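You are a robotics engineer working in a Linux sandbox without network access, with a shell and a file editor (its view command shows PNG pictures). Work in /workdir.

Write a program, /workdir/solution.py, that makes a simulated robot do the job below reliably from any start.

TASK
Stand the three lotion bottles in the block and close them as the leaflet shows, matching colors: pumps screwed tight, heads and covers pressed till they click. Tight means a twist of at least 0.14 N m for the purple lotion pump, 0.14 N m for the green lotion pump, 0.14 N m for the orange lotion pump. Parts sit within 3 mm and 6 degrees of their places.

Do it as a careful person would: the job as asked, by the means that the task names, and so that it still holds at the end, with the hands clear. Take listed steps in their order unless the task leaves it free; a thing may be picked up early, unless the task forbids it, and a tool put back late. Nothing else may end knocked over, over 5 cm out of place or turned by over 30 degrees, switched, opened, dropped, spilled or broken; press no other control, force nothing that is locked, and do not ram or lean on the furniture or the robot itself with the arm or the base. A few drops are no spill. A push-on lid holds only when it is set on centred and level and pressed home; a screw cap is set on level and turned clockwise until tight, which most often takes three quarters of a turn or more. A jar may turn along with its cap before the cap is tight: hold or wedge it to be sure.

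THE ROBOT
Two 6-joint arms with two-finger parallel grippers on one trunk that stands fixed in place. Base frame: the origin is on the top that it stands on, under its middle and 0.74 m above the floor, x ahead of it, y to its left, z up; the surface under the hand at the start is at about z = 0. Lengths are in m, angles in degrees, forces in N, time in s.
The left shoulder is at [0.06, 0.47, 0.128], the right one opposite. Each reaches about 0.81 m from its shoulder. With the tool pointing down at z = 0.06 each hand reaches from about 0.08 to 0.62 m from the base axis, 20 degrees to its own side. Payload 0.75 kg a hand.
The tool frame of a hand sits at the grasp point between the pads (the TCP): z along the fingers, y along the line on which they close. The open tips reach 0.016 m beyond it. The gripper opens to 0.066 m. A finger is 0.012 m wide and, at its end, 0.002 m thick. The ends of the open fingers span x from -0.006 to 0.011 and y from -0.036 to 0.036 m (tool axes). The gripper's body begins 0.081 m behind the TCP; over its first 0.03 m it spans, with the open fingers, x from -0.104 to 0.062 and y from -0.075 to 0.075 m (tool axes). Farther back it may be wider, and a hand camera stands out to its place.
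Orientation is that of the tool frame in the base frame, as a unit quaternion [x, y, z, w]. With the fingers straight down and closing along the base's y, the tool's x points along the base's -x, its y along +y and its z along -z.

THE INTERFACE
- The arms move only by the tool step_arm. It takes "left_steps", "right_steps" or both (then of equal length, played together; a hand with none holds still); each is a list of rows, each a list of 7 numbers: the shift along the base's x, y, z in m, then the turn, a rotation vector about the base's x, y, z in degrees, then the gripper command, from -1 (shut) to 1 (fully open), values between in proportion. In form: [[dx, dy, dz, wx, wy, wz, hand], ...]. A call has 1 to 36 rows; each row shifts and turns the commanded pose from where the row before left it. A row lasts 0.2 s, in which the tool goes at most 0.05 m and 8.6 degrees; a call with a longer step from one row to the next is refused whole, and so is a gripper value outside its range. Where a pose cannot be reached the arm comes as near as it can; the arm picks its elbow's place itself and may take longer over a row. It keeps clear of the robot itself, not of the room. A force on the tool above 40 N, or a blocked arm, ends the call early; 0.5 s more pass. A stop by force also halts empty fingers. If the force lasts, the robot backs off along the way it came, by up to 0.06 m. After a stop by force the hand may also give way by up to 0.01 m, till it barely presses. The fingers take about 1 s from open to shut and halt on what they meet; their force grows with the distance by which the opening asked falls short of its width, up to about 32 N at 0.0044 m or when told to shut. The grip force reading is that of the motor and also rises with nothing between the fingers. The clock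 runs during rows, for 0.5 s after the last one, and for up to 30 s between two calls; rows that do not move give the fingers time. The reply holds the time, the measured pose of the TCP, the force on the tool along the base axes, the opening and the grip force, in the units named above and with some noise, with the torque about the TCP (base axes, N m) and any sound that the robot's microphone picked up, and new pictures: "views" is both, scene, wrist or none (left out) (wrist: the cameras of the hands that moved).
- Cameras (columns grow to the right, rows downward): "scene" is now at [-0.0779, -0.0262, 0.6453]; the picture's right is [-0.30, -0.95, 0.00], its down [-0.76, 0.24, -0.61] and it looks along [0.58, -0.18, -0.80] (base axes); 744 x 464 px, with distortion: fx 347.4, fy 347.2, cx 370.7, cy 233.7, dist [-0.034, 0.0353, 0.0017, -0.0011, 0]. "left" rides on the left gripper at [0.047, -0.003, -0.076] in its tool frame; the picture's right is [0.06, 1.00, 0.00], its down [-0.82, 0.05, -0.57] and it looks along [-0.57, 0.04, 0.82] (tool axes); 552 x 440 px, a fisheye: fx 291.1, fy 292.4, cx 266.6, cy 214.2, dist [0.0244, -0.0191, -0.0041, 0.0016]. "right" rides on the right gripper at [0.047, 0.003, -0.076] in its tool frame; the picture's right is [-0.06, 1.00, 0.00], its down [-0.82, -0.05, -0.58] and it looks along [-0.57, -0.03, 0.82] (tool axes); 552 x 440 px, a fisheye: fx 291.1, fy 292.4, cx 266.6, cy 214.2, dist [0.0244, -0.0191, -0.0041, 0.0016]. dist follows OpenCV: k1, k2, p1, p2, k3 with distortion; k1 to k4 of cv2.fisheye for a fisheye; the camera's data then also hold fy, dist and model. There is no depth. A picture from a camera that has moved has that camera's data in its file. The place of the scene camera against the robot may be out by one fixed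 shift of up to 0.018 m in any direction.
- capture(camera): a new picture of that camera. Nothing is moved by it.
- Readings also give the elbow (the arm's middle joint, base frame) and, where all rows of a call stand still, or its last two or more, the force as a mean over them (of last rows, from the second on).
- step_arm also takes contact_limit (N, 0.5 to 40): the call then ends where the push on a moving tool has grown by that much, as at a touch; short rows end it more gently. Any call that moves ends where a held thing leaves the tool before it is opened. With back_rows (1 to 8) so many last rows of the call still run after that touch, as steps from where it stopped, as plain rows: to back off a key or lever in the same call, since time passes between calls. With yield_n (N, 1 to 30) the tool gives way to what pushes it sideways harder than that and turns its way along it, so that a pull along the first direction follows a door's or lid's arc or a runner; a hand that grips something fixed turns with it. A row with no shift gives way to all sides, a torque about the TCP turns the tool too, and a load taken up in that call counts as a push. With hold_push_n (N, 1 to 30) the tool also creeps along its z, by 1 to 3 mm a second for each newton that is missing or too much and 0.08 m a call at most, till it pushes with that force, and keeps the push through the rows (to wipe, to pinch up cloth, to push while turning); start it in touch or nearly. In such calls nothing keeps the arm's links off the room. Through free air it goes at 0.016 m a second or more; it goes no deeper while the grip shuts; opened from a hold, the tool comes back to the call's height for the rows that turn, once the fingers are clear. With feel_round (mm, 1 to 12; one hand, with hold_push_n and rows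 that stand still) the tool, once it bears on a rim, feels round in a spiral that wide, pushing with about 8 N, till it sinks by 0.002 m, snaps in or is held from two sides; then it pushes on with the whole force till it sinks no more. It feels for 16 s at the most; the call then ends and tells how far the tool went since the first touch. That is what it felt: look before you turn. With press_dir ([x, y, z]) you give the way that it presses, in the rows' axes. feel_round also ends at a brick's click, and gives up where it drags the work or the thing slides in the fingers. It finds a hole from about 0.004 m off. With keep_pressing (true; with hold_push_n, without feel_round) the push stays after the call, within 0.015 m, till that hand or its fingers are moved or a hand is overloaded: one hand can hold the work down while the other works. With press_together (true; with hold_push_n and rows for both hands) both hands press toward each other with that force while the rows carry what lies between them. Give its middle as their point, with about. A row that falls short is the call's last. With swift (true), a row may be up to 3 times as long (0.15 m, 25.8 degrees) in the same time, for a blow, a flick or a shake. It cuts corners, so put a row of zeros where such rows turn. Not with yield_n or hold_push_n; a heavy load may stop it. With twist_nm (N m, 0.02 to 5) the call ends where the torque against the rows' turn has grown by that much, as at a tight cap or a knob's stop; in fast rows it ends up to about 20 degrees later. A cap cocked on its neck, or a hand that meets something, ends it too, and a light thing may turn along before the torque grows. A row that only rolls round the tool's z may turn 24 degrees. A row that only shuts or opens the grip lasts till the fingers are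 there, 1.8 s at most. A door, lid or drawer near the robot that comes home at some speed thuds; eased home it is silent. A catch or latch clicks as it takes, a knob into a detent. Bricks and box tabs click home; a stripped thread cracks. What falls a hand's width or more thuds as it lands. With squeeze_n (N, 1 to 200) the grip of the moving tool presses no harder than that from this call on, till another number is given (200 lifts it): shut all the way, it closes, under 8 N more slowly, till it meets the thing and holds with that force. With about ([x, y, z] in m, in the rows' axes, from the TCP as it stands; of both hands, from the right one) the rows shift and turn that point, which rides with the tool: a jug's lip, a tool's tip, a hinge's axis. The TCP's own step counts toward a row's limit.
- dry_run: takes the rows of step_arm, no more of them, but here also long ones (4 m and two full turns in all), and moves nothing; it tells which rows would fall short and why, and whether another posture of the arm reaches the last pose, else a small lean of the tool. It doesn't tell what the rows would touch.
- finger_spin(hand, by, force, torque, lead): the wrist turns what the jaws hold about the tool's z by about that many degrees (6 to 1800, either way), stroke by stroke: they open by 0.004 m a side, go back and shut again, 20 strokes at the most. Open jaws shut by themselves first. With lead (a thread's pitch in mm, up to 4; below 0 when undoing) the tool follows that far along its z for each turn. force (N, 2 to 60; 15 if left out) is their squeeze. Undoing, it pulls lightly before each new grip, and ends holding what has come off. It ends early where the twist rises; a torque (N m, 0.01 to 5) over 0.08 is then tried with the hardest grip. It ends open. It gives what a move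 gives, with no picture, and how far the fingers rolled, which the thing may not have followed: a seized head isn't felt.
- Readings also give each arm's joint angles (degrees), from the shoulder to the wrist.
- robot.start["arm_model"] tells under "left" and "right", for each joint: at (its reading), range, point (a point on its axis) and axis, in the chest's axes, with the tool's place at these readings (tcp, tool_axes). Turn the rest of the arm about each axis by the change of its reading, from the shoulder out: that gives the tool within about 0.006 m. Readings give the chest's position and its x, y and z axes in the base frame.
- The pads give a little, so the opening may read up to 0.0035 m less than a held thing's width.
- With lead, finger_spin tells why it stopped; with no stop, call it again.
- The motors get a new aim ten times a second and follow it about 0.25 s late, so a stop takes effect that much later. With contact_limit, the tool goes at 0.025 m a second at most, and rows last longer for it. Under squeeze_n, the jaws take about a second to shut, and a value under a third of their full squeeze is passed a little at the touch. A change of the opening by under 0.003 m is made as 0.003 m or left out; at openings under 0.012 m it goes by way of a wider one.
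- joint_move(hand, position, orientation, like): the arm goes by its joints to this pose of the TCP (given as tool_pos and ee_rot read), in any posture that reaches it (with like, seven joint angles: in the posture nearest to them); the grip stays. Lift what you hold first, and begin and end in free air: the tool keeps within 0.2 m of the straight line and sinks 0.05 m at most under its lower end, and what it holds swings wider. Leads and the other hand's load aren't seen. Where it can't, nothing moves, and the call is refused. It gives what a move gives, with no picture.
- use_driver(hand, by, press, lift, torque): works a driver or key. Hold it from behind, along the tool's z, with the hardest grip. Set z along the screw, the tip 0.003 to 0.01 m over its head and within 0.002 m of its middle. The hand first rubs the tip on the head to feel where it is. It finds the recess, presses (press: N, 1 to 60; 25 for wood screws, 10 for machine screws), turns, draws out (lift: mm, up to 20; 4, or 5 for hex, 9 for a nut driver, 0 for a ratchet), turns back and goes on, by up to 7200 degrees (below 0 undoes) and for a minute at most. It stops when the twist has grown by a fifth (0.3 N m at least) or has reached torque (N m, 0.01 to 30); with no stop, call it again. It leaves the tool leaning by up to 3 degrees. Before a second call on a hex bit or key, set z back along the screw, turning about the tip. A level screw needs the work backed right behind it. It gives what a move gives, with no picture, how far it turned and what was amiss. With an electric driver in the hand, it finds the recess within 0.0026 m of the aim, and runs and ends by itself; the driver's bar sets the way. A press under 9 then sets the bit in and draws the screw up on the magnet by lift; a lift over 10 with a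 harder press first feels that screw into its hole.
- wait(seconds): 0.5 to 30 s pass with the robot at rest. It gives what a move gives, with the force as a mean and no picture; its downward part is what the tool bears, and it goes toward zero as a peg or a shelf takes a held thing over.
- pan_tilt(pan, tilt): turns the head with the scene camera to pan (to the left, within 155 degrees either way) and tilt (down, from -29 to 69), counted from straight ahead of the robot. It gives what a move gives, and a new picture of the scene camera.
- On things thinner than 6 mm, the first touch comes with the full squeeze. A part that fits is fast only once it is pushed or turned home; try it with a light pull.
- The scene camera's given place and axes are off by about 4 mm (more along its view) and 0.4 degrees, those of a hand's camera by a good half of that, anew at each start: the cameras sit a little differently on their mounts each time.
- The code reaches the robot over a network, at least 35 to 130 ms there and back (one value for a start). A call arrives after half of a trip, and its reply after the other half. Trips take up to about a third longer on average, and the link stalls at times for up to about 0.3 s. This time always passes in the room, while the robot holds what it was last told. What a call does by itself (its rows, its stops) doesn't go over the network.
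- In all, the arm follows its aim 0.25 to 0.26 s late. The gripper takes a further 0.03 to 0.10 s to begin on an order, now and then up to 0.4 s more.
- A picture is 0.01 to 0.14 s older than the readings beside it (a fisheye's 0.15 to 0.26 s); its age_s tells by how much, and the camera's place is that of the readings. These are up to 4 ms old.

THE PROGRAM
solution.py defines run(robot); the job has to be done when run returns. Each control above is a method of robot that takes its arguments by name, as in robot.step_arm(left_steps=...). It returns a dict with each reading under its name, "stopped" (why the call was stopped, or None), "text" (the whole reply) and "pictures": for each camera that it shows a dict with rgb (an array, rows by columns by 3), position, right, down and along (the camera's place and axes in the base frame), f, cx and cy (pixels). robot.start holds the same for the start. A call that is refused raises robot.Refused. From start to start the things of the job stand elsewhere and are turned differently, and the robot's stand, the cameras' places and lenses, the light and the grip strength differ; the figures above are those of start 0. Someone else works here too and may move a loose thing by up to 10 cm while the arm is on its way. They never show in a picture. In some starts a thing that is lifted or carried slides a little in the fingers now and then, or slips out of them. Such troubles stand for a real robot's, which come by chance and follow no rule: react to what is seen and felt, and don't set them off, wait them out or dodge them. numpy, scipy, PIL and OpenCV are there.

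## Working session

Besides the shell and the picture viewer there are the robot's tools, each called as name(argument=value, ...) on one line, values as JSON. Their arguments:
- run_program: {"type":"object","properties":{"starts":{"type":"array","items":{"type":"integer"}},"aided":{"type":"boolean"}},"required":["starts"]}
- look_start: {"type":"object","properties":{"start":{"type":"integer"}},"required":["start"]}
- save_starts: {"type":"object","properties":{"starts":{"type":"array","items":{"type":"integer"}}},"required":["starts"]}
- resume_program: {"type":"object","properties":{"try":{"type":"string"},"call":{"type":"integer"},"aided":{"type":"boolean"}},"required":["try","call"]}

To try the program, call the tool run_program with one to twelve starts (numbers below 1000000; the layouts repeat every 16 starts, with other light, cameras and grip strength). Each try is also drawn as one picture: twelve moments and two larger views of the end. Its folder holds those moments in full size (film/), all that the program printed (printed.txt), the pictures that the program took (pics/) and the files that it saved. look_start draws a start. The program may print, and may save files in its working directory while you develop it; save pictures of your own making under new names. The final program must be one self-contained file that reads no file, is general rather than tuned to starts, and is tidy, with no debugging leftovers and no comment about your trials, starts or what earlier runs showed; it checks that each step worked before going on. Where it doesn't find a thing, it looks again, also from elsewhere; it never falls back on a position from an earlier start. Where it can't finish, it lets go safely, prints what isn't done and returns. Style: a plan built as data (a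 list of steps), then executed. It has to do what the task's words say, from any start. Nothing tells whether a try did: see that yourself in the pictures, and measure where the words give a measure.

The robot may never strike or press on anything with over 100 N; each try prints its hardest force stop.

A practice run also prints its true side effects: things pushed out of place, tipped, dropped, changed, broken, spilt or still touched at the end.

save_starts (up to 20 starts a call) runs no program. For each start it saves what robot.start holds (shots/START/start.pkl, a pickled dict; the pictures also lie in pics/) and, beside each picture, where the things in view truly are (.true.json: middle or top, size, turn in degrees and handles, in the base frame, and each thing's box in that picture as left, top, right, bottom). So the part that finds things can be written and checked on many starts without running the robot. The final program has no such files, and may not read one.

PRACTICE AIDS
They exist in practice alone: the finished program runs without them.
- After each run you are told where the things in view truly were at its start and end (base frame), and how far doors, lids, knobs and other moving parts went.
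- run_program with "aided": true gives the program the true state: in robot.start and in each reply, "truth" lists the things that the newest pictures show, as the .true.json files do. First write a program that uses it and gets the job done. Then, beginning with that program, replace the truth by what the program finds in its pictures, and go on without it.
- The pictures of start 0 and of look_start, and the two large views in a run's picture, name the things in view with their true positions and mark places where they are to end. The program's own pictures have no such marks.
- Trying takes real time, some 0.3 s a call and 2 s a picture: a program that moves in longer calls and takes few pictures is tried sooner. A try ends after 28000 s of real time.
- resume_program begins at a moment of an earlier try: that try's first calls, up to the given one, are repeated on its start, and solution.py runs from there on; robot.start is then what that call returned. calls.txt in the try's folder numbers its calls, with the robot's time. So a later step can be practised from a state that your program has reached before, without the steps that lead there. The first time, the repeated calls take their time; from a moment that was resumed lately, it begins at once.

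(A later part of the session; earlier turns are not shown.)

```bash
cd /workdir && cat src/f_plan.py
```

```text
# ---------------------------------------------------------------- clearance and paths

JOINT_LOW = np.array([-170, -25, 26, -165, 15, -168]) * DEG
JOINT_HIGH = np.array([170, 67, 160, 165, 120, 168]) * DEG
STAND = [cylinder(0.06, 0, 0.7)] + [cylinder(radius, 0, top).placed(pose(SHOULDER[hand] * [1, 1, 0]))
                                    for hand in HANDS for radius, top in ((0.125, 0.025), (0.08, 0.17))]
WALLS = [box((0.3, side * 0.7, 0.5), (1, 0.1, 0.5)) for side in (-1, 1)] + [box((0.82, 0, 0.5), (0.1, 1, 0.5))]
BODY_BALLS = np.array([[x, y, -0.085, 0.018] for x in (-0.01, 0.01) for y in np.linspace(-0.064, 0.064, 6)]
                      + [[0.051, 0, -0.080, 0.017], [0.035, 0, -0.092, 0.016], [-0.055, 0, -0.115, 0.028]]
                      + [[x, y, z, 0.016] for x, z in ((-0.075, -0.103), (-0.098, -0.098), (-0.105, -0.120),
                                                       (-0.08, -0.128)) for y in (-0.013, 0.013)]
                      + [[0, 0, z, 0.042] for z in (-0.125, -0.16, -0.2)])


@functools.cache
def hand_balls(opening):
    """Balls (x, y, z, radius) in tool axes that outline the hand, with some room to spare."""
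    sections, balls = np.array(FINGER_SECTIONS)[::-1], []
    for side, z in itertools.product((-1, 1), np.r_[0.016, 0.012, 0.007, np.arange(0, -0.07, -0.008)]):
        x0, x1, y0, y1 = (np.interp(z, sections[:, 0], column) for column in sections[:, 1:].T)
        spare = np.interp(z, [-0.04, 0.012], [0.002, 0.0003])
        balls += [[x, side * (opening / 2 + y), z, spare] for x in np.linspace(x0, x1, 3) for y in (y0, y1)]
    return np.vstack([balls, BODY_BALLS])


def ball_gaps(T, balls, solids, enough=0.03):
    """For each pose in the stack T: the least gap between the balls, carried by it, and the solids."""
    gaps = np.full(len(T), enough)
    if len(T) == 0:
        return gaps
    groups = np.pad(balls, ((0, -len(balls) % 12), (0, 0)), "edge").reshape(-1, 12, 4)
    middles, turns = groups[..., :3].mean(1), T[:, :3, :3].transpose(0, 2, 1)
    radii = (norm(groups[..., :3] - middles[:, None]) + groups[..., 3]).max(1) + enough
    middles = middles @ turns + T[:, None, :3, 3]
    low, high = middles.min(0) - radii[:, None], middles.max(0) + radii[:, None]
    for solid in solids:
        extent = np.abs(solid.T[:3, :3]) @ solid.half
        near = np.nonzero(((low < solid.T[:3, 3] + extent) & (high > solid.T[:3, 3] - extent)).all(1))[0]
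        if len(near):
            i, k = np.nonzero(solid.distance(middles[:, near]) < radii[near])
            points = groups[near[k], :, :3] @ turns[i] + T[i, None, :3, 3]
            np.minimum.at(gaps, i, (solid.distance(points) - groups[near[k], :, 3]).min(1))
    return gaps


def elbow_of(hand, q):
    heading, slope = SIDE[hand] * q[..., 0], q[..., 1] + CRANK
    way = np.stack([np.cos(heading) * np.sin(slope), np.sin(heading) * np.sin(slope), np.cos(slope)], -1)
    return SHOULDER[hand] + UPPER_ARM * way


def posture_ok(hand, T, q, solids):
    """Which postures keep within the joints' range, with the forearm clear of hand and solids."""
    ok = ((q > JOINT_LOW) & (q < JOINT_HIGH)).all(1)
    elbow, wrist = elbow_of(hand, q[ok]), carry_each(T[ok], -HAND_LENGTH * Z)
    forearm = elbow[:, None] + np.linspace(0, 0.9, 8)[:, None] * (wrist - elbow)[:, None]
    clear = norm(forearm - carry_each(T[ok], np.array([-0.09, 0, -0.117]))[:, None]).min(1) > 0.07
    for solid in solids:
        if solid.T[2, 3] + solid.half.max() > 0.16 and solid is not TABLE:
            clear &= solid.distance(forearm).min(1) > 0.04
    ok[ok] = clear
    return ok


def arm_solids(hand, T):
    """Solids that hold an arm whose tool is at T."""
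    joints = [SHOULDER[hand], np.nan_to_num(elbow_of(hand, inverse(hand, T))), carry(T, -HAND_LENGTH * Z)]
    limbs = [cylinder(0.05, -0.03, norm(b - a) + 0.03).placed(pose(a, turn_onto(Z, unit(b - a))))
             for a, b in zip(joints, joints[1:])]
    return limbs + [box((-0.025, 0, -0.11), (0.095, 0.08, 0.045)).placed(T), box((0, 0, -0.025), (0.03, 0.065, 0.042)).placed(T)]


def joint_path(hand, a, b):
    """Joint angles from a to b, spaced to be played as rows, slower near both ends."""
    sweep = max(np.abs(b - a).max(), np.abs(b - a)[[1, 2, 4]].sum() / 2)
    step = twist_between(forward(hand, a), forward(hand, b))
    n = int(max(norm(step[3:]) / 0.03, norm(step[:3]) / (7 * DEG), sweep / (7 * DEG))) + 2
    share = np.arange(1, n + 1) / n
    return a + (share - 0.08 * np.sin(2 * np.pi * share))[:, None] * (b - a)


def waypoints(hand, q, chance):
    """Postures by which the hand may get away from q: higher, drawn back, aside, or nearer to a raised rest."""
    T, rest = forward(hand, q), np.r_[np.clip(q[0], 20 * DEG, 75 * DEG), 0, 75 * DEG, 0, 75 * DEG, q[5]]
    lifted = [shifted(T, up * Z) @ pose(-back * Z) for up in (0, 0.025, 0.05, 0.09, 0.15) for back in (0, 0.03, 0.07)]
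    lifted += [shifted(T, rot(Z * way) @ shift) for way in ANGLES[::6] for shift in ([0.03, 0, 0.01], [0.06, 0, 0.06])]
    share = chance.uniform(0, 1, (60, 1))
    blends = q + share * (rest - q + chance.normal(0, DEG, (60, 6)) * [20, 10, 15, 15, 15, 25])
    found = np.vstack([q, inverse(hand, np.array(lifted[1:])), blends])
    return found[np.isfinite(found).all(1)]


def free_path(arm, goal, balls, solids, chance, margin):
    """A short joint path to the goal, over two waypoints, that keeps the balls clear of the solids."""
    tools = np.array([arm.calibration.tool(arm.hand, q) for q in (arm.q, goal)])
    end_gaps = ball_gaps(tools, balls, solids)
    first, last = waypoints(arm.hand, arm.q, chance), waypoints(arm.hand, goal, chance)
    nodes = np.vstack([first, last])

    @functools.cache
    def leg(i, j):
        """The path between two nodes, or None if it is not clear."""
        if i == j:
            return nodes[:0]
        path = joint_path(arm.hand, nodes[i], nodes[j])
        postures = np.vstack([path, (path + np.vstack([nodes[i], path[:-1]])) / 2])
        T = np.array([arm.calibration.tool(arm.hand, q) for q in postures])
        away = norm(T[:, None, :3, 3] - tools[:, :3, 3])
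        needed = np.minimum((end_gaps - 0.003 + 8 * margin * away).min(1), margin)
        ok = (posture_ok(arm.hand, T, postures, solids) | (away[:, 0] < 0.03)).all()
        return path if ok and (ball_gaps(T, balls, solids) >= needed).all() else None

    n = len(first)
    lengths = norm((nodes[:, None] - nodes) * [1, 1, 0.8, 0.4, 0.4, 0.2]) + 0.05 * (1 - np.eye(len(nodes)))
    totals = lengths[0, :n, None] + lengths[:n, n:] + lengths[n:, n]
    for _ in range(300):
        i, j = np.unravel_index(totals.argmin(), totals.shape)
        if leg(0, i) is None:
            totals[i] = np.inf
        elif leg(n + j, n) is None:
            totals[:, j] = np.inf
        elif leg(i, n + j) is None:
            totals[i] += 0.06
            totals[:, j] += 0.06
            totals[i, j] = np.inf
        else:
            return np.vstack([leg(0, i), leg(i, n + j), leg(n + j, n)])
    return None


# ---------------------------------------------------------------- grasps, and routes by way of regrasps

PAD_MIDDLE, TIP_REACH = 0.0027, 0.016
ANGLES = np.arange(-180, 180, 7.5) * DEG
STATIONS = ((0.22, 0.0), (0.24, 0.09), (0.24, -0.09), (0.24, 0.2), (0.18, -0.2))


@dataclass
class Site:
    """A pose in which a part rests, and the shifts, each from there, by which it is lifted out."""
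    T: np.ndarray
    way_out: np.ndarray
    lean: float = 61 * DEG
    seat: bool = False


@dataclass
class Grasp:
    hand: str
    tool: np.ndarray
    width: float
    opening: float
    cost: float


def grasp_pose(grip, turn, lean, middle=PAD_MIDDLE):
    """The tool in a part's axes."""
    return pose(grip[0] * Z, downward(turn, lean)) @ pose((-middle, 0, grip[1] - TIP_REACH))


@functools.cache
def holds_of(kind):
    """The ways in which a part can sit in the fingers: the tool in the part's axes, and the width."""
    shape, tools, widths = SHAPES[kind], [], []
    for grip in shape.grips:
        poses = np.array([grasp_pose(grip, turn, lean) for turn in ANGLES[::48 if shape.round else 12] for lean in ANGLES])
        tools += list(poses[ball_gaps(poses, hand_balls(grip[2] + 0.002), shape.solids) > 0])
        widths += [grip[2]] * (len(tools) - len(widths))
    return np.array(tools), np.array(widths)


def withdrawn(shape, tool, share=1.0):
    """The tool drawn back along its fingers until it is clear of the part."""
    height, depth, _ = shape.grips[0]
    return tool @ pose(-share * max(shape.top - height + depth + 0.006, 0.038) * Z)


def about_axis(shape):
    """The turns about its axis that leave a part as it is."""
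    return np.array([pose(turn=rot(Z * turn)) for turn in (ANGLES if shape.round else [0])])


def discomfort(q):
    """A cost for postures near the joints' limits or the end of the arm's reach."""
    limits = ramp(np.minimum(q - JOINT_LOW, JOINT_HIGH - q), 14 * DEG, 0)
    stretch = ramp(q[:, 2], 62 * DEG, 30 * DEG)
    return 0.3 * (limits ** 2).sum(1) + 0.25 * stretch ** 2 + 0.04 * q[:, 3] ** 2 + 0.01 * q[:, 5] ** 2


class Planner:
    """Plans the hands' poses for one part among the other solids; `chance` varies its choices."""

    def __init__(self, calibration, part, obstacles, parked, chance=None):
        self.calibration, self.part, self.shape = calibration, part, part.shape
        self.obstacles, self.parked, self.chance = obstacles, parked, chance
        self.board = calibration.solids(["board"])[0]
        self.solids = [TABLE, self.board, *obstacles]
        self.holds, self.widths = holds_of(part.kind)
        self.main = self.widths == self.widths[0]

    def gaps(self, stages, opening):
        """The hand's clearance along each column of poses; that of its tips counts threefold."""
        balls, tools = hand_balls(round(opening, 4)), stages.reshape(-1, 4, 4)
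        tips, rest = balls[balls[:, 2] >= 0], balls[balls[:, 2] < 0]
        gaps = np.minimum(3 * ball_gaps(tools, tips, self.solids, 0.003), ball_gaps(tools, rest, self.solids, 0.009))
        return gaps.reshape(stages.shape[:2]).min(0)

    def reach(self, hand, stages):
        """The discomfort of running through each column of tool poses; infinite where the arm cannot."""
        ok, cost, last = np.ones(stages.shape[1], bool), np.zeros(stages.shape[1]), None
        for tools in stages:
            q = self.calibration.joints(hand, tools)
            ok[ok] = posture_ok(hand, tools[ok], q[ok], self.obstacles + self.parked[hand])
            ok &= last is None or np.abs(q - last).max(1) < 50 * DEG
            cost, last = np.fmax(cost, discomfort(q)), q
        return np.where(ok, cost, np.inf)

    def rate(self, site, tools, width):
        """Per hand and tool pose: the cost of taking or leaving the part at a site, and the opening to use."""
        lean, roll = np.arccos(np.clip(-tools[:, 2, 2], -1, 1)), np.abs(tools[:, 2, 1])
        index = np.nonzero((lean < site.lean) & (roll < 0.51))[0]
        stages = np.array([withdrawn(self.shape, tools), tools, *(tools + pose(s) - np.eye(4) for s in site.way_out)])
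        costs = np.full((2, len(tools)), np.inf)
        costs[:, index] = [self.reach(hand, stages[:, index]) for hand in HANDS]
        index = index[np.isfinite(costs[:, index]).any(0)]
        carried = self.gaps(stages[1:, index], width)
        crowding, openings = np.full(len(tools), np.inf), np.zeros(len(tools))
        for play, extra in ((0.018, 0), (0.012, 0.05), (0.007, 0.3)):
            undecided = (crowding[index] > extra + 0.05) & (carried > -0.002)
            index, carried = index[undecided], carried[undecided]
            back, at = stages[:2, index]
            gap = np.minimum(carried, self.gaps(np.array([at, 0.4 * back + 0.6 * at, back]), width + play))
            cost = np.where(gap > -0.002, extra + 1.2 * (1 - gap / 0.009) ** 2, np.inf)
            openings[index[cost < crowding[index]]] = width + play
            crowding[index] = np.minimum(crowding[index], cost)
        costs += crowding + 2 * roll ** 2 + (0.6 if site.seat else 0.25) * (lean / site.lean) ** 2
        return costs + (0 if self.chance is None else self.chance.uniform(0, 0.8, costs.shape)), openings

    def choose(self, site, tools, width, hands=HANDS):
        """The best of the tool poses at a site."""
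        costs, openings = self.rate(site, tools, width)
        costs[[hand not in hands for hand in HANDS]] = np.inf
        h, i = np.unravel_index(costs.argmin(), costs.shape)
        return Grasp(HANDS[h], tools[i], width, openings[i], costs[h, i])

    def release(self, hold, site):
        """The best way to leave the held part at a site."""
        return self.choose(site, site.T @ about_axis(self.shape) @ inv(hold.grip), hold.width, [hold.arm.hand])

    def starts(self):
        """The part's present pose, with each way out that is free."""
        T = self.part.T
        if self.shape.round and abs(T[2, 2]) < 0.95:
            T = T @ pose(turn=rot(Z * np.arctan2(T[2, 1], T[2, 0])))
        allowed = min(ball_gaps(T[None], self.shape.balls, self.obstacles)[0], 0.001) - 0.0015

        def free(*corners):
            shifts = np.vstack([np.linspace(a, b, 12) for a, b in zip((0 * Z, *corners), corners)])
            return ball_gaps(np.array([shifted(T, s) for s in shifts]), self.shape.balls, self.obstacles).min() > allowed

        if self.part.upright or free(0.09 * Z):
            return [Site(T, np.array([max(0.035, self.part.upright * (0.003 - self.shape.bottom)) * Z]))]
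        sites = []
        for turn in ANGLES[::6]:
            slides = [rot(Z * turn) @ [slide, 0, 0.008] for slide in (0.012, 0.024, 0.036, 0.05, 0.07, 0.09, 0.11)]
            slides = [s for s in slides if free(0.008 * Z, s, s + 0.08 * Z)]
            sites += [Site(T, np.array([0.008 * Z, s, s + 0.07 * Z])) for s in slides[:2]]
        return sites

    def stations(self):
        """Free, level spots where the part may be set down, in each useful posture."""
        grid = np.array(list(itertools.product(np.arange(0.1, 0.3, 0.01), np.arange(-0.28, 0.281, 0.01), [0])))
        room = np.min([solid.distance(grid + 0.026 * Z) for solid in self.obstacles], 0)
        on_board = np.all([self.board.distance(grid + 0.03 * way) < 0 for way in (X, -X, Y, -Y)], 0)
        level = on_board | (self.board.distance(grid) > 0.04)
        R = self.part.T[:3, :3]
        side = np.abs(R[2, :2]).argmax()
        lying = rot(Y * np.pi / 2) if self.shape.round else turn_onto(R[:, side] * np.sign(R[2, side]), Z) @ R
        postures = [] if self.part.kind == "pump" else [(np.eye(3), self.shape.half[2])]
        if self.part.kind == "pump" or not self.part.upright:
            postures.append((lying, self.shape.half[0]))
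        sites = []
        for anchor, (R, height) in itertools.product(STATIONS, postures):
            i = np.where(level, np.minimum(room, 0.07) - 0.25 * norm(grid[:, :2] - anchor), -1).argmax()
            place = grid[i] + (height + BOARD_TOP * on_board[i] + 0.0004) * Z
            poses = np.array([pose(place, rot(Z * turn) @ R) for turn in ANGLES[::48 if self.shape.round and R[2, 2] > 0.5 else 4]])
            sites += [Site(T, np.array([0.035 * Z])) for T in poses[ball_gaps(poses, self.shape.balls, self.obstacles) > 0.012]]
        return sites

    def options(self, site, wanted):
        """Per hand and wanted hold: the cost of the best grasp at a site, and that grasp."""
        costs, grasps = np.full((2, len(self.holds)), np.inf), {}
        for width in set(self.widths[wanted]):
            index = np.nonzero(wanted & (self.widths == width))[0]
            tools = site.T @ about_axis(self.shape)[::2 if abs(site.T[2, 2]) > 0.95 else 1] @ self.holds[index, None]
            rated, openings = self.rate(site, tools.reshape(-1, 4, 4), width)
            rated, openings = rated.reshape(2, *tools.shape[:2]), openings.reshape(tools.shape[:2])
            costs[:, index] = rated.min(2) + 0.3 * ~self.main[index]
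            for h, i in np.argwhere(np.isfinite(costs[:, index])):
                j = rated[h, i].argmin()
                grasps[h * len(self.holds) + index[i]] = Grasp(HANDS[h], tools[i, j], width, openings[i, j], rated[h, i, j])
        return costs.ravel(), grasps

    def pickups(self):
        return [(site, self.options(site, self.main | (abs(site.T[2, 2]) < 0.7))) for site in self.starts()]

    @property
    def difficulty(self):
        """The cost of the easiest grasp of the part where it is."""
        return min([costs.min() for _, (costs, _) in self.pickups] + [9])

    def route(self, seat, direct):
        """The first leg of the cheapest route to the seat: the site to leave, the grasp, the site to go to."""
        if self.difficulty >= 9:
            raise Trouble(f"no hand can take the {self.part}")
        sites, options = map(list, zip((seat, self.options(seat, self.main)), *self.pickups))
        starts = slice(1, len(sites))
        usable = np.isfinite([costs for costs, _ in options[starts]]).reshape(-1, len(self.holds)).any(0)
        if not direct or min((costs + options[0][0]).min() for costs, _ in options[starts]) > 1.1:
            sites += self.stations()
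            options += [self.options(site, self.main | usable) for site in sites[starts.stop:]]
        costs = np.array([costs for costs, _ in options])
        legs = np.array([1 + (row + costs).min(1) for row in costs])
        legs[:, starts] = np.inf
        legs[starts, 0] += 0 if direct else np.inf
        remaining = np.r_[0, np.full(len(sites) - 1, np.inf)]
        for _ in range(3):
            remaining = np.minimum(remaining, (legs + remaining).min(1))
        totals = legs[starts] + remaining
        if not np.isfinite(totals).any():
            raise Trouble(f"there is no way to bring the {self.part} to its place")
        a, b = np.unravel_index(totals.argmin(), totals.shape)
        return sites[1 + a], options[1 + a][1][(costs[1 + a] + costs[b]).argmin()], sites[b]

    def stroke(self, middle):
        """The hand, and the longest run of tool poses, for turning the part clockwise about this middle."""
        site, best = Site(pose(middle), np.array([0 * Z])), (-np.inf, None, None)
        for lean in np.array([0, 5, -5, 10, -10, 18]) * DEG:
            tools = site.T @ about_axis(self.shape)[::-1] @ grasp_pose((0, 0.0025), 0, lean, 0)
            clear = self.gaps(tools[None], self.widths[0] + 0.016) > 0.006
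            for hand, cost in zip(HANDS, np.where(clear, self.rate(site, tools, self.widths[0])[0], np.inf)):
                q = self.calibration.joints(hand, tools)
                for first, count in itertools.product(np.nonzero(np.isfinite(cost))[0], (9, 13, 19, 25, 33)):
                    run = (first + np.arange(count)) % len(tools)
                    worth = count / 33 - cost[run].max() - 3 * abs(lean) - 0.7 * (lean != 0)
                    if worth > best[0] and np.abs(np.diff(q[run], axis=0)).max() < 20 * DEG:
                        best = worth, hand, tools[run]
        if best[1] is None:
            raise Trouble(f"no hand can turn the {self.part}")
        return best[1:]

    def viewpoint(self, side):
        """The hand and tool pose whose camera shows the part best from the given direction."""
        turns = [downward(yaw, lean * DEG) for yaw in ANGLES[::2] for lean in (-15, 0, 15, 30, 42)]
        tools = np.array([pose(self.part.middle - R @ (distance * SIGHT + CAMERA), R)
                          for R in turns for distance in (0.16, 0.2, 0.25)])
        eyes = carry_each(tools, CAMERA)
        clear = ball_gaps(tools, hand_balls(FULL_OPENING), self.solids + self.part.solids) > 0.02
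        for solid in self.obstacles:
            clear &= ~solid.hides(self.part.middle, eyes)
        worth = unit(eyes - self.part.middle) @ side - 2 * norm(eyes - self.part.middle)
        worth = np.where(clear, worth - 0.3 * np.array([self.reach(hand, tools[None]) for hand in HANDS]), -np.inf)
        if not np.isfinite(worth).any():
            raise Trouble(f"no camera can look at the {self.part}")
        h, i = np.unravel_index(worth.argmax(), worth.shape)
        return HANDS[h], tools[i]
```

```bash
cd /workdir && cat src/c_fixtures.py; cat dev/t54.py dev/caselib.py; ls; ls runs 2>/dev/null | tail -30
```

```text
# ---------------------------------------------------------------- block, board, rack and leaflet

TABLE = box((0.3, 0, -0.1), (1, 1, 0.1003))
BOARD_TOP, BOARD_HALF = 0.010, (0.1592, 0.3292)
POCKET_FLOOR, POCKET_TOP, POCKET_INNER, POCKET_OUTER = 0.0207, 0.0445, 0.02175, 0.0296
POCKETS = {colour: np.array([0.0082, y, POCKET_FLOOR]) for colour, y in zip(COLOURS, (0.085, 0.0, -0.085))}
PATCH_X, PATCH_HALF = -0.0358, (0.009, 0.026)
RACK_TOP = 0.0766
LEAFLET = pose(turn=rot(Y * 26.8 * DEG)) @ pose((0, 0, 0.1485))


def outline_edges(T, half, step, polarity, far_side_only=False):
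    """Samples of a rectangle's edges: point, tangent, outward, polarity (+1: brighter outside), flag."""
    rows = []
    for axis, sign in itertools.product((0, 1), (-1, 1)):
        out, tangent = sign * T[:3, axis], T[:3, 1 - axis]
        n = max(2, round(2 * half[1 - axis] / step))
        for s in (np.arange(n) + 0.5) / n * 2 - 1:
            point = T[:3, 3] + out * half[axis] + tangent * s * (half[1 - axis] - 0.002)
            rows.append([*point, *tangent, *out, polarity, far_side_only])
    return np.array(rows, float)


def block_model():
    edges = [outline_edges(pose((0, 0, POCKET_FLOOR)), (0.0496, 0.1318), 0.008, 0)]
    solids = [box((0, 0, 0.015), (0.0496, 0.1318, 0.0057))]
    wall, rise = (POCKET_OUTER - POCKET_INNER) / 2, (POCKET_TOP - POCKET_FLOOR) / 2
    for floor in POCKETS.values():
        edges += [outline_edges(pose(floor + 2 * rise * Z), [POCKET_OUTER] * 2, 0.005, 1, True),
                  outline_edges(pose(floor), [POCKET_OUTER] * 2, 0.005, 1),
                  outline_edges(pose(floor), [POCKET_INNER] * 2, 0.005, -1),
                  outline_edges(pose((PATCH_X, *floor[1:])), PATCH_HALF, 0.005, 0)]
        for way in (X, -X, Y, -Y):
            half = np.where(way != 0, wall, [POCKET_OUTER, POCKET_OUTER, rise])
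            solids.append(box(floor + way * (POCKET_INNER + wall) + rise * Z, half))
    return np.vstack(edges), solids


FIXTURES = {
    "block": block_model(),
    "board": (outline_edges(pose((0, 0, BOARD_TOP)), BOARD_HALF, 0.012, -1),
              [box((0, 0, 0.0004), (*BOARD_HALF, BOARD_TOP))]),
    "rack": (np.vstack([outline_edges(pose((0, 0, RACK_TOP)), (0.115, 0.022), 0.008, 0),
                        outline_edges(pose((0, 0, BOARD_TOP + 0.002)), (0.115, 0.030), 0.012, 0)]),
             [box((0, 0, RACK_TOP - 0.002), (0.115, 0.022, 0.002)), box((0, 0, 0.011), (0.115, 0.030, 0.0015)),
              box((0.1135, 0, 0.043), (0.002, 0.022, 0.033)), box((-0.1135, 0, 0.043), (0.002, 0.022, 0.033))]),
    "leaflet": (outline_edges(LEAFLET @ pose(turn=rot(Y * 90 * DEG)), (0.1485, 0.21), 0.02, -1),
                [Solid(LEAFLET @ pose((0.02, 0, 0)), np.array([0.022, 0.21, 0.15]))]),
}


def flat_pose(place):
    return pose((place[0], place[1], 0), rot(Z * place[2]))


def place_edges(edges, T):
    turned = (edges[:, :9].reshape(-1, 3, 3) @ T[:3, :3].T).reshape(-1, 9)
    return np.c_[turned[:, :3] + T[:3, 3], turned[:, 3:], edges[:, 9:]]


def image_normals(view, edges):
    uv = view.project(edges[:, :3])
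    normals = unit(view.project(edges[:, :3] + 5e-4 * edges[:, 3:6]) - uv)[:, ::-1] * [-1, 1]
    outward = view.project(edges[:, :3] + 5e-4 * edges[:, 6:9]) - uv
    return uv, normals * np.where((outward * normals).sum(1) < 0, -1, 1)[:, None]


def edge_maps(view, size, bins=16):
    """Per direction of rising brightness: how near each pixel is to such an edge."""
    grey = np.sqrt(view.image.mean(2))
    gx, gy = cv2.Sobel(grey, -1, 1, 0) / 8, cv2.Sobel(grey, -1, 0, 1) / 8
    strength, angle = np.minimum(np.hypot(gx, gy) / 0.35, 1) * view.usable, np.arctan2(gy, gx)
    maps = []
    for k in range(bins):
        near = (strength * np.maximum(np.cos(angle - 2 * np.pi * k / bins), 0) ** 12).astype(np.float32)
        near = cv2.GaussianBlur(cv2.dilate(near, np.ones((size, size))), (0, 0), size / 2)
        maps.append((near - 0.6 * cv2.blur(near, (41, 41))) * view.usable)
    return np.array(maps)


def edge_support(view, maps, uv, normals, polarity):
    bins = len(maps)
    k = np.round(np.arctan2(normals[..., 1], normals[..., 0]) * bins / (2 * np.pi)).astype(int)
    rows = np.clip(uv[..., 1] + 0.5, 0, maps.shape[1] - 1).astype(int)
    columns = np.clip(uv[..., 0] + 0.5, 0, maps.shape[2] - 1).astype(int)
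    rising, falling = maps[k % bins, rows, columns], maps[(k + bins // 2) % bins, rows, columns]
    return np.where(polarity > 0, rising, np.where(polarity < 0, falling, np.maximum(rising, falling)))


def search_fixture(view, name, taken=()):
    """The likeliest places (x, y, yaw) of a fixture in an overview picture, best first."""
    maps, edges, cache = edge_maps(view, 3), FIXTURES[name][0][::2], {}
    cell = 0.005
    margin = int(norm(edges[:, :2]).max() / cell) + 2
    xs, ys = np.arange(0.1, 0.66, cell), np.arange(-0.4, 0.4, cell)
    grid = np.stack(np.meshgrid(xs[0] + cell * np.arange(-margin, len(xs) + margin),
                                ys[0] + cell * np.arange(-margin, len(ys) + margin), indexing="ij"), -1)

    def level(z):
        return np.dstack([grid, np.full(grid.shape[:2], z)])

    def support(edge):
        """How well the picture shows such an edge at each cell of the grid."""
        key = tuple(edge[2:10].round(3))
        if key not in cache:
            rows = np.tile(edge[:9], (grid.size // 2, 1))
            rows[:, :3] = level(edge[2]).reshape(-1, 3)
            found = edge_support(view, maps, *image_normals(view, rows), edge[9])
            found[found > 0] *= view.sees(rows[found > 0, :3], taken)
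            cache[key] = found.reshape(grid.shape[:2]).astype(np.float32)
        return cache[key]

    def window(image, offset):
        i, j = np.round(offset[:2] / cell).astype(int) + margin
        return image[i:i + len(xs), j:j + len(ys)]

    patches = {c: view.tint_at(c, view.project(level(POCKET_FLOOR))) for c in COLOURS if name == "block"}
    yaws = np.arange(*{"block": (-180, 180, 3), "leaflet": (-21, 22, 2)}.get(name, (-90, 90, 2))) * DEG
    scores = np.zeros((len(yaws), len(xs), len(ys)), np.float32)
    for score, yaw in zip(scores, yaws):
        T, rounded = flat_pose((0, 0, yaw)), flat_pose((0, 0, round(yaw * 12 / np.pi) * np.pi / 12))
        for edge, alike in zip(place_edges(edges, T), place_edges(edges, rounded)):
            score += window(support(alike), edge) / len(edges)
        for colour, along in itertools.product(patches, (-0.018, 0, 0.018)):
            score += window(patches[colour], carry(T, [PATCH_X, POCKETS[colour][1] + along, 0])) / 25
    places = []
    for _ in range(5):
        k, i, j = np.unravel_index(scores.argmax(), scores.shape)
        places.append(np.array([xs[i], ys[j], yaws[k]]))
        scores[max(k - 2, 0):k + 3, max(i - 2, 0):i + 3, max(j - 2, 0):j + 3] = -1
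    return places


class Calibration:
    """A Kalman filter over the arms' errors and the fixtures' places, fed by edges in pictures.

    Per arm: six joint offsets, a twist of its base and a twist of its camera's mount."""

    ARM = np.r_[np.array([1.5, 1, 1, 4, 3, 4]) * DEG, [0.5 * DEG] * 3, 0.008, 0.008, 0.004,
                [0.25 * DEG] * 3, [0.0025] * 3]
    STRAY = {True: np.repeat([0.08 * DEG, 0.0004], 3), False: np.repeat([1.0 * DEG, 0.014], 3)}
    START = {"left": 0, "right": 18, **{name: 36 + 3 * i for i, name in enumerate(FIXTURES)}}

    def __init__(self):
        self.x = np.zeros(36 + 3 * len(FIXTURES))
        self.P = np.diag(np.r_[self.ARM, self.ARM, np.ones(3 * len(FIXTURES))] ** 2)
        self.found = []
        self.white = {}

    def errors(self, hand, x=None):
        return (self.x if x is None else x)[self.START[hand]:][:18].reshape(3, 6)

    def base(self, hand, x=None):
        return nudged(pose(SHOULDER[hand]), self.errors(hand, x)[1]) @ pose(-SHOULDER[hand])

    def tool(self, hand, q, x=None):
        return self.base(hand, x) @ forward(hand, q + self.errors(hand, x)[0])

    def joints(self, hand, T):
        return inverse(hand, inv(self.base(hand)) @ T) - self.errors(hand)[0]

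    def camera(self, view, x=None):
        if view.camera not in HANDS:
            return view.read
        mount = nudged(np.eye(4), self.errors(view.camera, x)[2])
        return self.tool(view.camera, view.q, x) @ mount @ inv(forward(view.camera, view.q)) @ view.read

    def place(self, name, x=None):
        return flat_pose((self.x if x is None else x)[self.START[name]:])

    def put(self, name, place):
        i = slice(self.START[name], self.START[name] + 3)
        self.x[i], self.P[i], self.P[:, i] = place, 0, 0
        self.P[i, i] = np.diag([0.01, 0.01, 3 * DEG]) ** 2
        self.found = [n for n in self.found if n != name] + [name]

    def loosen(self, name, shift, turn):
        i = slice(self.START[name], self.START[name] + 3)
        self.P[i, i] += np.diag([shift, shift, turn]) ** 2

    def drift(self, hand):
        """Allows for the play in an arm's joints, and for nudges to block and rack, between two pictures."""
        joints = self.START[hand] + np.arange(6)
        self.P[joints, joints] += (0.02 * DEG) ** 2
        for name in ("block", "rack"):
            self.loosen(name, 0.0003, 0.1 * DEG)

    def solids(self, names=None, x=None):
        return [s.placed(self.place(n, x)) for n in self.found if names is None or n in names
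                for s in FIXTURES[n][1]]

    def visible_edges(self, view, x, others):
        """Edge samples in view; the last column holds their fixture's index in the state."""
        names = [n for n in self.found if n != "leaflet"]
        edges = np.vstack([np.insert(place_edges(FIXTURES[n][0], self.place(n, x)), 11, self.START[n], 1)
                           for n in names])
        facing = ((edges[:, :3] - view.eye) * edges[:, 6:9]).sum(1) < 0
        edges = edges[view.sees(edges[:, :3]) & ~(facing & (edges[:, 10] > 0))]
        return edges[view.sees(edges[:, :3], self.solids(names, x) + list(others))]

    def camera_jacobian(self, view, x):
        """Twist of the camera per unit of each state and of the picture's own stray twist."""
        J = np.c_[np.zeros((6, len(self.x))), np.eye(6)]
        if view.camera in HANDS:
            T = self.camera(view, x)
            for i in self.START[view.camera] + np.arange(18):
                J[:, i] = twist_between(T, self.camera(view, x + 1e-5 * (np.arange(len(x)) == i))) / 1e-5
        return J

    def guesses(self, view, others):
        """Twists of a poorly known camera under which the fixtures' edges line up best."""
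        edges = self.visible_edges(view, self.x, others)[::2]
        steps = np.arange(-10.5, 10.6, 1.5) * DEG
        turns = np.array([w for w in itertools.product(steps, repeat=3) if norm(np.array(w)) < 11 * DEG])
        R = Rotation.from_rotvec(turns).as_matrix()
        pivot = carry(view.T, [0, 0.08, -0.07])
        eyes = pivot + R @ (view.eye - pivot)
        uv = view.lens((edges[:, :3] - eyes[:, None]) @ (R @ view.T[:3, :3]))
        normals = image_normals(view, edges)[1]
        scores = edge_support(view, edge_maps(view, 5), uv, normals, edges[:, 9]).sum(1)
        for _ in range(4):
            i = scores.argmax()
            scores[norm(turns - turns[i]) < 2.7 * DEG] = -np.inf
            yield np.r_[turns[i], eyes[i] - view.eye]

    def align(self, view, guess, reaches, others):
        """Iterated update from one picture: state, covariance, edges and whether each was met."""
        n = len(self.x)
        prior = np.r_[self.x, np.zeros(6)]
        weight = np.diag(np.r_[np.zeros(n), self.STRAY[view.camera in HANDS] ** -2])
        weight[:n, :n] = np.linalg.inv(self.P)
        x, H, met = np.r_[self.x, guess], weight, np.zeros(0, bool)
        for reach in reaches:
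            view.T = nudged(self.camera(view, x), x[n:])
            edges = self.visible_edges(view, x, others)
            if len(edges) < 12:
                return prior, self.P, edges, np.zeros(len(edges), bool)

            def weigh(line, change, size):
                wrong = change.sum(2) * edges[:, 9:10] < 0
                return np.minimum(size * np.where(wrong, 0.1, 1), 25) * view.at(view.usable, line)

            uv, normals = image_normals(view, edges)
            offsets, strength = edge_offsets(view, uv, normals, reach, weigh)
            g, index = view.gradient(edges[:, :3], normals), edges[:, 11].astype(int)
            J = -np.c_[np.cross(edges[:, :3] - view.eye, g), g] @ self.camera_jacobian(view, x)
            rows = np.arange(len(edges))
            J[rows, index], J[rows, index + 1] = g[:, 0], g[:, 1]
            J[rows, index + 2] = g[:, 1] * (edges[:, 0] - x[index]) - g[:, 0] * (edges[:, 1] - x[index + 1])
            step = np.zeros(n + 6)
            for _ in range(3):
                miss = offsets - J @ step
                w = (strength > 4) * np.minimum(strength / 15, 1) / (1 + (miss / (0.3 * reach)) ** 2) ** 2
                w = w / (0.6 * reach) ** 2
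                H = J.T @ (J * w[:, None]) + weight
                step += np.linalg.solve(H, J.T @ (w * miss) - weight @ (x + step - prior))
            x, met = x + step, (strength > 4) & (np.abs(offsets - J @ step) < 1)
        view.T = nudged(self.camera(view, x), x[n:])
        return x, np.linalg.inv(H)[:n, :n], edges, met

    def update(self, view, others=(), keep=True):
        """Sets the view's pose from the fixtures in it. Returns the share of edges met, per fixture."""
        view.T = self.camera(view)
        J = self.camera_jacobian(view, self.x)[:, :len(self.x)]
        doubt = np.sqrt(np.trace((J @ self.P @ J.T)[:3, :3]))
        if doubt > 1.2 * DEG and len(self.visible_edges(view, self.x, others)) > 24:
            tries = [self.align(view, g, (8, 6, 4, 3, 2, 2), others) for g in list(self.guesses(view, others))]
        else:
            wide = view.camera not in HANDS or doubt > 0.4 * DEG
            tries = [self.align(view, np.zeros(6), (8, 6, 4, 3, 2, 2) if wide else (4, 3, 2), others)]
        x, P, edges, met = max(tries, key=lambda t: t[3].sum())
        view.aligned = met.sum() >= 30 and met.mean() > 0.4
        view.T = nudged(self.camera(view, x), x[-6:]) if view.aligned else self.camera(view)
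        if view.aligned and keep:
            self.x, self.P = x[:-6], (P + P.T) / 2
        return {n: met[edges[:, 11] == self.START[n]] for n in self.found}

    def balance(self, view):
        """Finds the view's colours, taking the board as white."""
        pixels = view.image[::4, ::4][view.usable[::4, ::4]]
        if "board" in self.found:
            grid = np.array(list(itertools.product(np.linspace(-1, 1, 20), np.linspace(-1, 1, 40), [0])))
            points = carry(self.place("board"), grid * [*BOARD_HALF, 0] * 0.95 + BOARD_TOP * Z)
            pixels = sample(view.image, view.project(points[view.sees(points)]))
        pixels = pixels[(pixels.min(1) > 90) & (pixels.max(1) < 250) & (pixels.min(1) > 0.7 * pixels.max(1))]
        if len(pixels) > 60:
            self.white[view.camera] = np.median(pixels / pixels.mean(1, keepdims=True), 0)
        view.find_colours(self.white.get(view.camera, np.ones(3)))

    def confirm_fixture(self, view, name):
        """Whether the overview shows a known fixture about where it was."""
        if name not in self.found or name == "leaflet":
            return name in self.found
        if name != "board":
            self.loosen(name, 0.002, DEG)
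        return self.update(view, keep=False)[name].mean() > 0.45

    def find_fixture(self, view, name):
        """Searches the overview for a fixture; the candidate whose edges are met best wins."""
        taken = self.solids(["block"]) if name == "rack" else []
        x, P, T, best = self.x.copy(), self.P.copy(), view.T, None
        for place in search_fixture(view, name, taken):
            self.x, self.P = x.copy(), P.copy()
            self.put(name, place)
            if name == "leaflet":
                return True
            met = self.update(view)[name]
            if view.aligned and (best is None or met.sum() > 1.1 * best[0]):
                best = met.sum(), self.x, self.P, view.T
        _, self.x, self.P, view.T = best or (0, x, P, T)
        if best is None:
            self.found.remove(name)
        return best is not None

"""t54.py RUN CALL colour kind: replay a survey's search for one part"""
from caselib import *
run,call,colour,kind=sys.argv[1],int(sys.argv[2]),sys.argv[3],sys.argv[4]
j,views,truth=survey_at(run,call); t=truth[tname(colour,kind)]; print({k:v for k,v in t.items() if k!='box'}); p=j.parts[colour,kind]; print('was',None if p.T is None else p.middle*1e3)
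lost=j.review(views); print('lost',[str(x) for x in lost]); t0=time.time()
votes=colour_votes(views,j.solids()); print('blobs',[(b*1e3).round() for b in blobs(votes[colour],{"bottle":.05,"cover":.03,"pump":.026,"head":.017}[kind],6)])
find_parts({x:j.seat_pose(x,SEATS[x.kind].loose) for x in lost},views,j.solids())
for x in lost: print(x,'q%.2f'%x.quality,None if x.T is None else ((x.middle*1e3).round(),x.T[:3,2]))
print('%.0fs'%(time.time()-t0))
c=np.array(t['centre']); ims=[]
for v in best_views(c,views,[],8):
    im,px=crop(v,c,.065,380)
    for x in j.parts.values():
        if x.T is not None and norm(x.middle-c)<.08:
            for e in outline(x,x.T,v,j.solids(x)): cv2.circle(im,tuple((px(e[:3])*4).round().astype(int)),4,(0,0,255) if e[9] else (255,255,0) if e[10] else (0,255,255),-1,cv2.LINE_AA,2)
    ims.append(text(im,v.call))
sheet([ims[:4],ims[4:]],sys.argv[5] if len(sys.argv)>5 else '/workdir/tmp/m1.png')
from lib import *
from t19 import draw_part
import zlib
US=lambda l:[Solid(*s) for s in l]
def rundir(run): return glob.glob(f'/workdir/runs/{run}*')[0]
def load_cases(run):
    d=rundir(run); cases,raw,states=pickle.load(open(d+'/cases.pkl','rb'))
    files={c:sorted(glob.glob(d+f'/pics/*_{c}.png'),key=lambda f:int(os.path.basename(f).split('_')[0])) for c in('left','right','scene')}
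    def view(key,T):
        d=raw[key]; v=View(d['camera'],{**d['picture'],'rgb':cv2.imread(files[key[0]][key[1]])[:,:,::-1].copy()},d['q']); v.T=T
        v.usable=np.unpackbits(np.frombuffer(zlib.decompress(d['usable']),np.uint8))[:v.usable.size].reshape(v.usable.shape).astype(bool); v.screens=US(d['screens']); v.find_colours(d['white']); return v
    return cases,view,states
def job_at(run,call):
    """a Job as it stood at the last step that began by this call"""
    d=rundir(run); cases,raw,states=pickle.load(open(d+'/cases.pkl','rb')); log=pickle.load(open(d+'/log.pkl','rb'))
    st=[s for s in states if s[0]<=call][-1]
    class R:
        class Refused(Exception): pass
        start=log[call][2]
    j=Job(R); j.calibration.x,j.calibration.P,j.calibration.found=st[3].copy(),st[4].astype(float),list(FIXTURES)
    for c,k,T,done in st[5]: j.parts[c,k].T,j.parts[c,k].done=T,done
    return j,st,cases
def survey_at(run,call):
    """job and views of the survey whose pan_tilt is the first at or after this call"""
    R=Replay(os.path.basename(rundir(run))); i0=next(i for i,l in enumerate(R.log) if i>=call and l[0]=='pan_tilt'); _,_,states=pickle.load(open(rundir(run)+'/cases.pkl','rb'))
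    j,st,_=job_at(run,max(i0,states[0][0])); later=[s for s in states if s[0]>i0]
    if later: j.calibration.x,j.calibration.P=later[0][3].copy(),later[0][4].astype(float)
    cal=j.calibration; views=[]; end=later[0][0] if later else len(R.log)
    for i in range(i0,min(end+1,len(R.log))):
        n,kw,r=R.log[i]
        if 'refused' in r or (n=='pan_tilt' and i>i0): 
            if n=='pan_tilt': break
            continue
        R.note(r)
        for c,p in R.load(r)['pictures'].items():
            j.link.state=r; q=None if c=='scene' else j.arms[c].q; v=View(c,p,q); v.T=cal.camera(v)
            if q is not None: v.mask_fingers(j.arms[c].pose,j.arms[c].width); o=j.other(j.arms[c]); v.screens=arm_solids(o.hand,o.pose)
            cal.update(v,keep=False); cal.balance(v); views.append(v); v.call=i
    return j,views,R.truth
__pycache__
build.sh
dev
exp
mkexp.sh
pics
runs
shots
solution.py
src
start0
tmp
013_start13
014_start13
015_start13
016_start13
017_start13
018_start1
018_start2
018_start3
018_start7
019_start0
019_start10
019_start11
019_start12
019_start13
019_start14
019_start15
019_start4
019_start5
019_start6
019_start8
019_start9
020_start13
021_start13
022_start13
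023_start0
023_start13
024_start16
024_start18
024_start19
024_start25
```

```bash
cd /workdir && cat dev/ed.py && cat dev/lib.py | head -60 && cat dev/allfake.sh && grep -n "trouble\|=====\|found\|#####" runs/024_start16/dbg.txt | cut -c1-170 | sed -n 1,120p
```

```text
import glob
def sub(a,b,n=1):
    """replace text in whichever source file holds it"""
    fs=[f for f in sorted(glob.glob('/workdir/src/[a-g]_*.py')) if a in open(f).read()]
    total=sum(open(f).read().count(a) for f in fs)
    assert total and (n==0 or total==n),(total,a)
    for f in fs: s=open(f).read(); open(f,'w').write(s.replace(a,b))
def between(a,z,b):
    """replace from the start of a up to (not including) z"""
    fs=[f for f in sorted(glob.glob('/workdir/src/[a-g]_*.py')) if a in open(f).read()]; assert len(fs)==1,(fs,a)
    s=open(fs[0]).read(); assert s.count(a)==1,a; i=s.index(a); j=s.index(z,i+1) if z else len(s); open(fs[0],'w').write(s[:i]+b+s[j:])
import sys,os,pickle,json,time,glob,io,contextlib,copy
for f in sorted(glob.glob('/workdir/src/[a-g]_*.py')): exec(compile(open(f).read(),f,'exec'),globals())
np.set_printoptions(precision=2,suppress=True,linewidth=200)
class End(BaseException): pass
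class Replay:
    class Refused(Exception): pass
    def __init__(s,run,stop=10**9):
        s.dir=run if run[0]=='/' else '/workdir/runs/'+run; s.log=pickle.load(open(s.dir+'/log.pkl','rb')); s.i=0; s.stop=stop
        files={c:sorted(glob.glob(s.dir+f'/pics/*_{c}.png'),key=lambda f:int(os.path.basename(f).split('_')[0])) for c in('left','right','scene')}
        for n,kw,r in s.log:
            for c,p in r.get('pictures',{}).items(): p['file']=files[c].pop(0)
        s.start=s.load(s.log[0][2]); s.truth={}; s.note(s.start)
    def note(s,r):
        for t in r.get('truth') or []: s.truth[t['name']]=t
    def load(s,r):
        r=dict(r); r['pictures']={c:{**p,'rgb':cv2.imread(p['file'])[:,:,::-1].copy()} for c,p in r['pictures'].items()}; return r
    def __getattr__(s,name):
        if name.startswith('__'): raise AttributeError(name)
        def f(**kw):
            s.i+=1
            if s.i>=len(s.log) or s.i>s.stop: raise End('end')
            n,k,r=s.log[s.i]
            if n!=name or set(k)!=set(kw): raise End(f'diverged at {s.i}: {n} {list(k)} vs {name} {list(kw)}')
            if 'refused' in r: raise s.Refused(r['refused'])
            s.note(r); return s.load(r)
        return f
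def survey_run(s): return glob.glob(f'/workdir/runs/01[89]_start{s}')[0]
def survey_views(s):
    """calibration, views and truth from the recorded survey"""
    R=Replay(survey_run(s)); cache=f'/workdir/tmp/cal{s}.pkl'; views=[]
    for n,kw,r in R.log[1:]:
        R.note(r)
        for c,p in R.load(r)['pictures'].items():
            q=None if c=='scene' else inverse(c,pose(r[c+'_tool_pos'],Rotation.from_quat(r[c+'_ee_rot']).as_matrix()))
            v=View(c,p,q); views.append(v)
            if q is not None: v.mask_fingers(forward(c,q),r[c+'_gripper_width'])
    cal=Calibration()
    if not os.path.exists(cache):
        cal.balance(views[0])
        for n in FIXTURES: cal.find_fixture(views[0],n)
        for v in views[1:]: cal.update(v)
        for v in views: cal.update(v,keep=False)
        pickle.dump((cal.x,cal.P,cal.found,[(v.T,v.aligned) for v in views]),open(cache,'wb'))
    cal.x,cal.P,cal.found,Ts=pickle.load(open(cache,'rb'))
    for v,(T,a) in zip(views,Ts): v.T,v.aligned=T,a; cal.balance(v)
    t=R.truth['capping block']; M=cal.place('block')@inv(flat_pose((*t['centre'][:2],(t['yaw']+90)*DEG)))
    b=R.truth['white prep board']; shift=cal.place('board')[:3,3]-[*b['centre'][:2],0]
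    truth={n:{**t,'c':np.array(t['centre'])+shift} for n,t in R.truth.items()}
    return cal,views,truth
def tname(colour,kind): return colour+{'bottle':' lotion bottle','pump':' lotion pump','head':' pump head','cover':' pump cover'}[kind]
def crop(v,p,half=.035,size=140,img=None):
    u=v.project(np.array(p,float)); k=size/(2*half*v.pixels_per_metre(np.array(p,float)))
    M=np.array([[k,0,size/2-k*u[0]],[0,k,size/2-k*u[1]]]); img=v.image[:,:,::-1].astype(np.uint8) if img is None else img
    return cv2.warpAffine(img,M,(size,size),flags=cv2.INTER_CUBIC),lambda P:v.project(P)@M[:,:2].T+M[:,2]
def sheet(rows,out='/workdir/tmp/m1.png'):
    w=max(sum(a.shape[1] for a in r) for r in rows if r)
    cv2.imwrite(out,np.vstack([np.pad(np.hstack(r),((0,2),(0,w-sum(a.shape[1] for a in r)),(0,0))) for r in rows if r]))
def text(a,t,y=12): cv2.putText(a,str(t),(2,y),0,.4,(0,0,0),3); cv2.putText(a,str(t),(2,y),0,.4,(0,255,255),1); return a
PAL=[(200,80,0),(0,140,255),(0,160,0),(0,0,220),(180,0,180),(100,100,100),(200,200,0),(0,90,130)]
def plot(series,title='',size=(520,400)):
export OMP_NUM_THREADS=1 OPENBLAS_NUM_THREADS=1
(timeout 550 python3 fake.py $1 > ../tmp/o1 2>&1 & timeout 550 python3 fake.py $2 > ../tmp/o2 2>&1; wait); cat ../tmp/o1 ../tmp/o2 | sed -z 's/All three bottles are closed.\n/ok/g'
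45:49 found purple cover q0.74 m0.9 [512.8 -350.9 15.9] tilt 88
46:49 found purple head q0.67 m1.0 [211.1 -122.9 19.3] tilt 1
47:49 found purple pump q0.82 m1.0 [186.5 -219.0 25.5] tilt 92
48:49 found purple bottle q0.69 m1.4 [359.0 171.4 45.9] tilt 0
49:49 found green cover q0.73 m0.9 [345.4 -340.9 27.5] tilt 1
50:49 found green head q0.85 m1.0 [192.0 156.1 19.5] tilt 0
51:49 found green pump q0.76 m1.0 [451.9 -119.7 25.6] tilt 91
52:49 found green bottle q0.73 m1.6 [255.0 138.1 46.3] tilt 0
53:49 found orange cover q0.78 m1.0 [80.7 -174.6 17.4] tilt 1
54:49 found orange head q0.75 m1.0 [265.1 -89.8 19.1] tilt 1
55:49 found orange pump q0.70 m1.0 [341.4 -211.8 85.9] tilt 0
60:54 found orange bottle q0.71 m1.6 [460.2 182.4 45.8] tilt 0
61:54 ##### surveyed
62:54 t177 ===== place green bottle
86:82 t247 ===== place orange bottle
110:106 t316 ===== place purple bottle
136:128 t378 ===== place orange pump
164:151 t429 ===== screw orange pump
183:181 t505 ===== place green pump
208:203 t555 ===== screw green pump
227:233 t630 ===== place purple pump
283:285 t766 ===== screw purple pump
288:287    trouble in execute : the purple pump is not where it should be
326:328    trouble in travel : the right arm has no free way
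342:334 ##### surveyed
343:334    trouble in execute : the purple pump was not found
344:335    trouble in travel : the left arm has no free way
394:381 ##### surveyed
395:381    trouble in execute : the purple pump was not found
396:382    trouble in travel : the left arm has no free way
446:426 ##### surveyed
447:426    trouble in execute : the purple pump was not found
483:466    trouble in travel : the right arm has no free way
498:472 ##### surveyed
499:472    trouble in execute : the purple pump was not found
551:519 ##### surveyed
552:519    trouble in execute : the purple pump was not found
588:557    trouble in travel : the right arm has no free way
603:563 ##### surveyed
604:563 t1602 ===== place green head
631:586 t1667 ===== press green head
632:586 t1667 ===== place orange head
658:609 t1719 ===== press orange head
659:609 t1719 ===== place green cover
685:634 t1780 ===== press green cover
696:652 t1810 ===== place orange cover
722:674 t1866 ===== press orange cover
733:688    trouble in travel : the left arm has no free way
753:709    trouble in travel : the right arm has no free way
778:730 ##### surveyed
```

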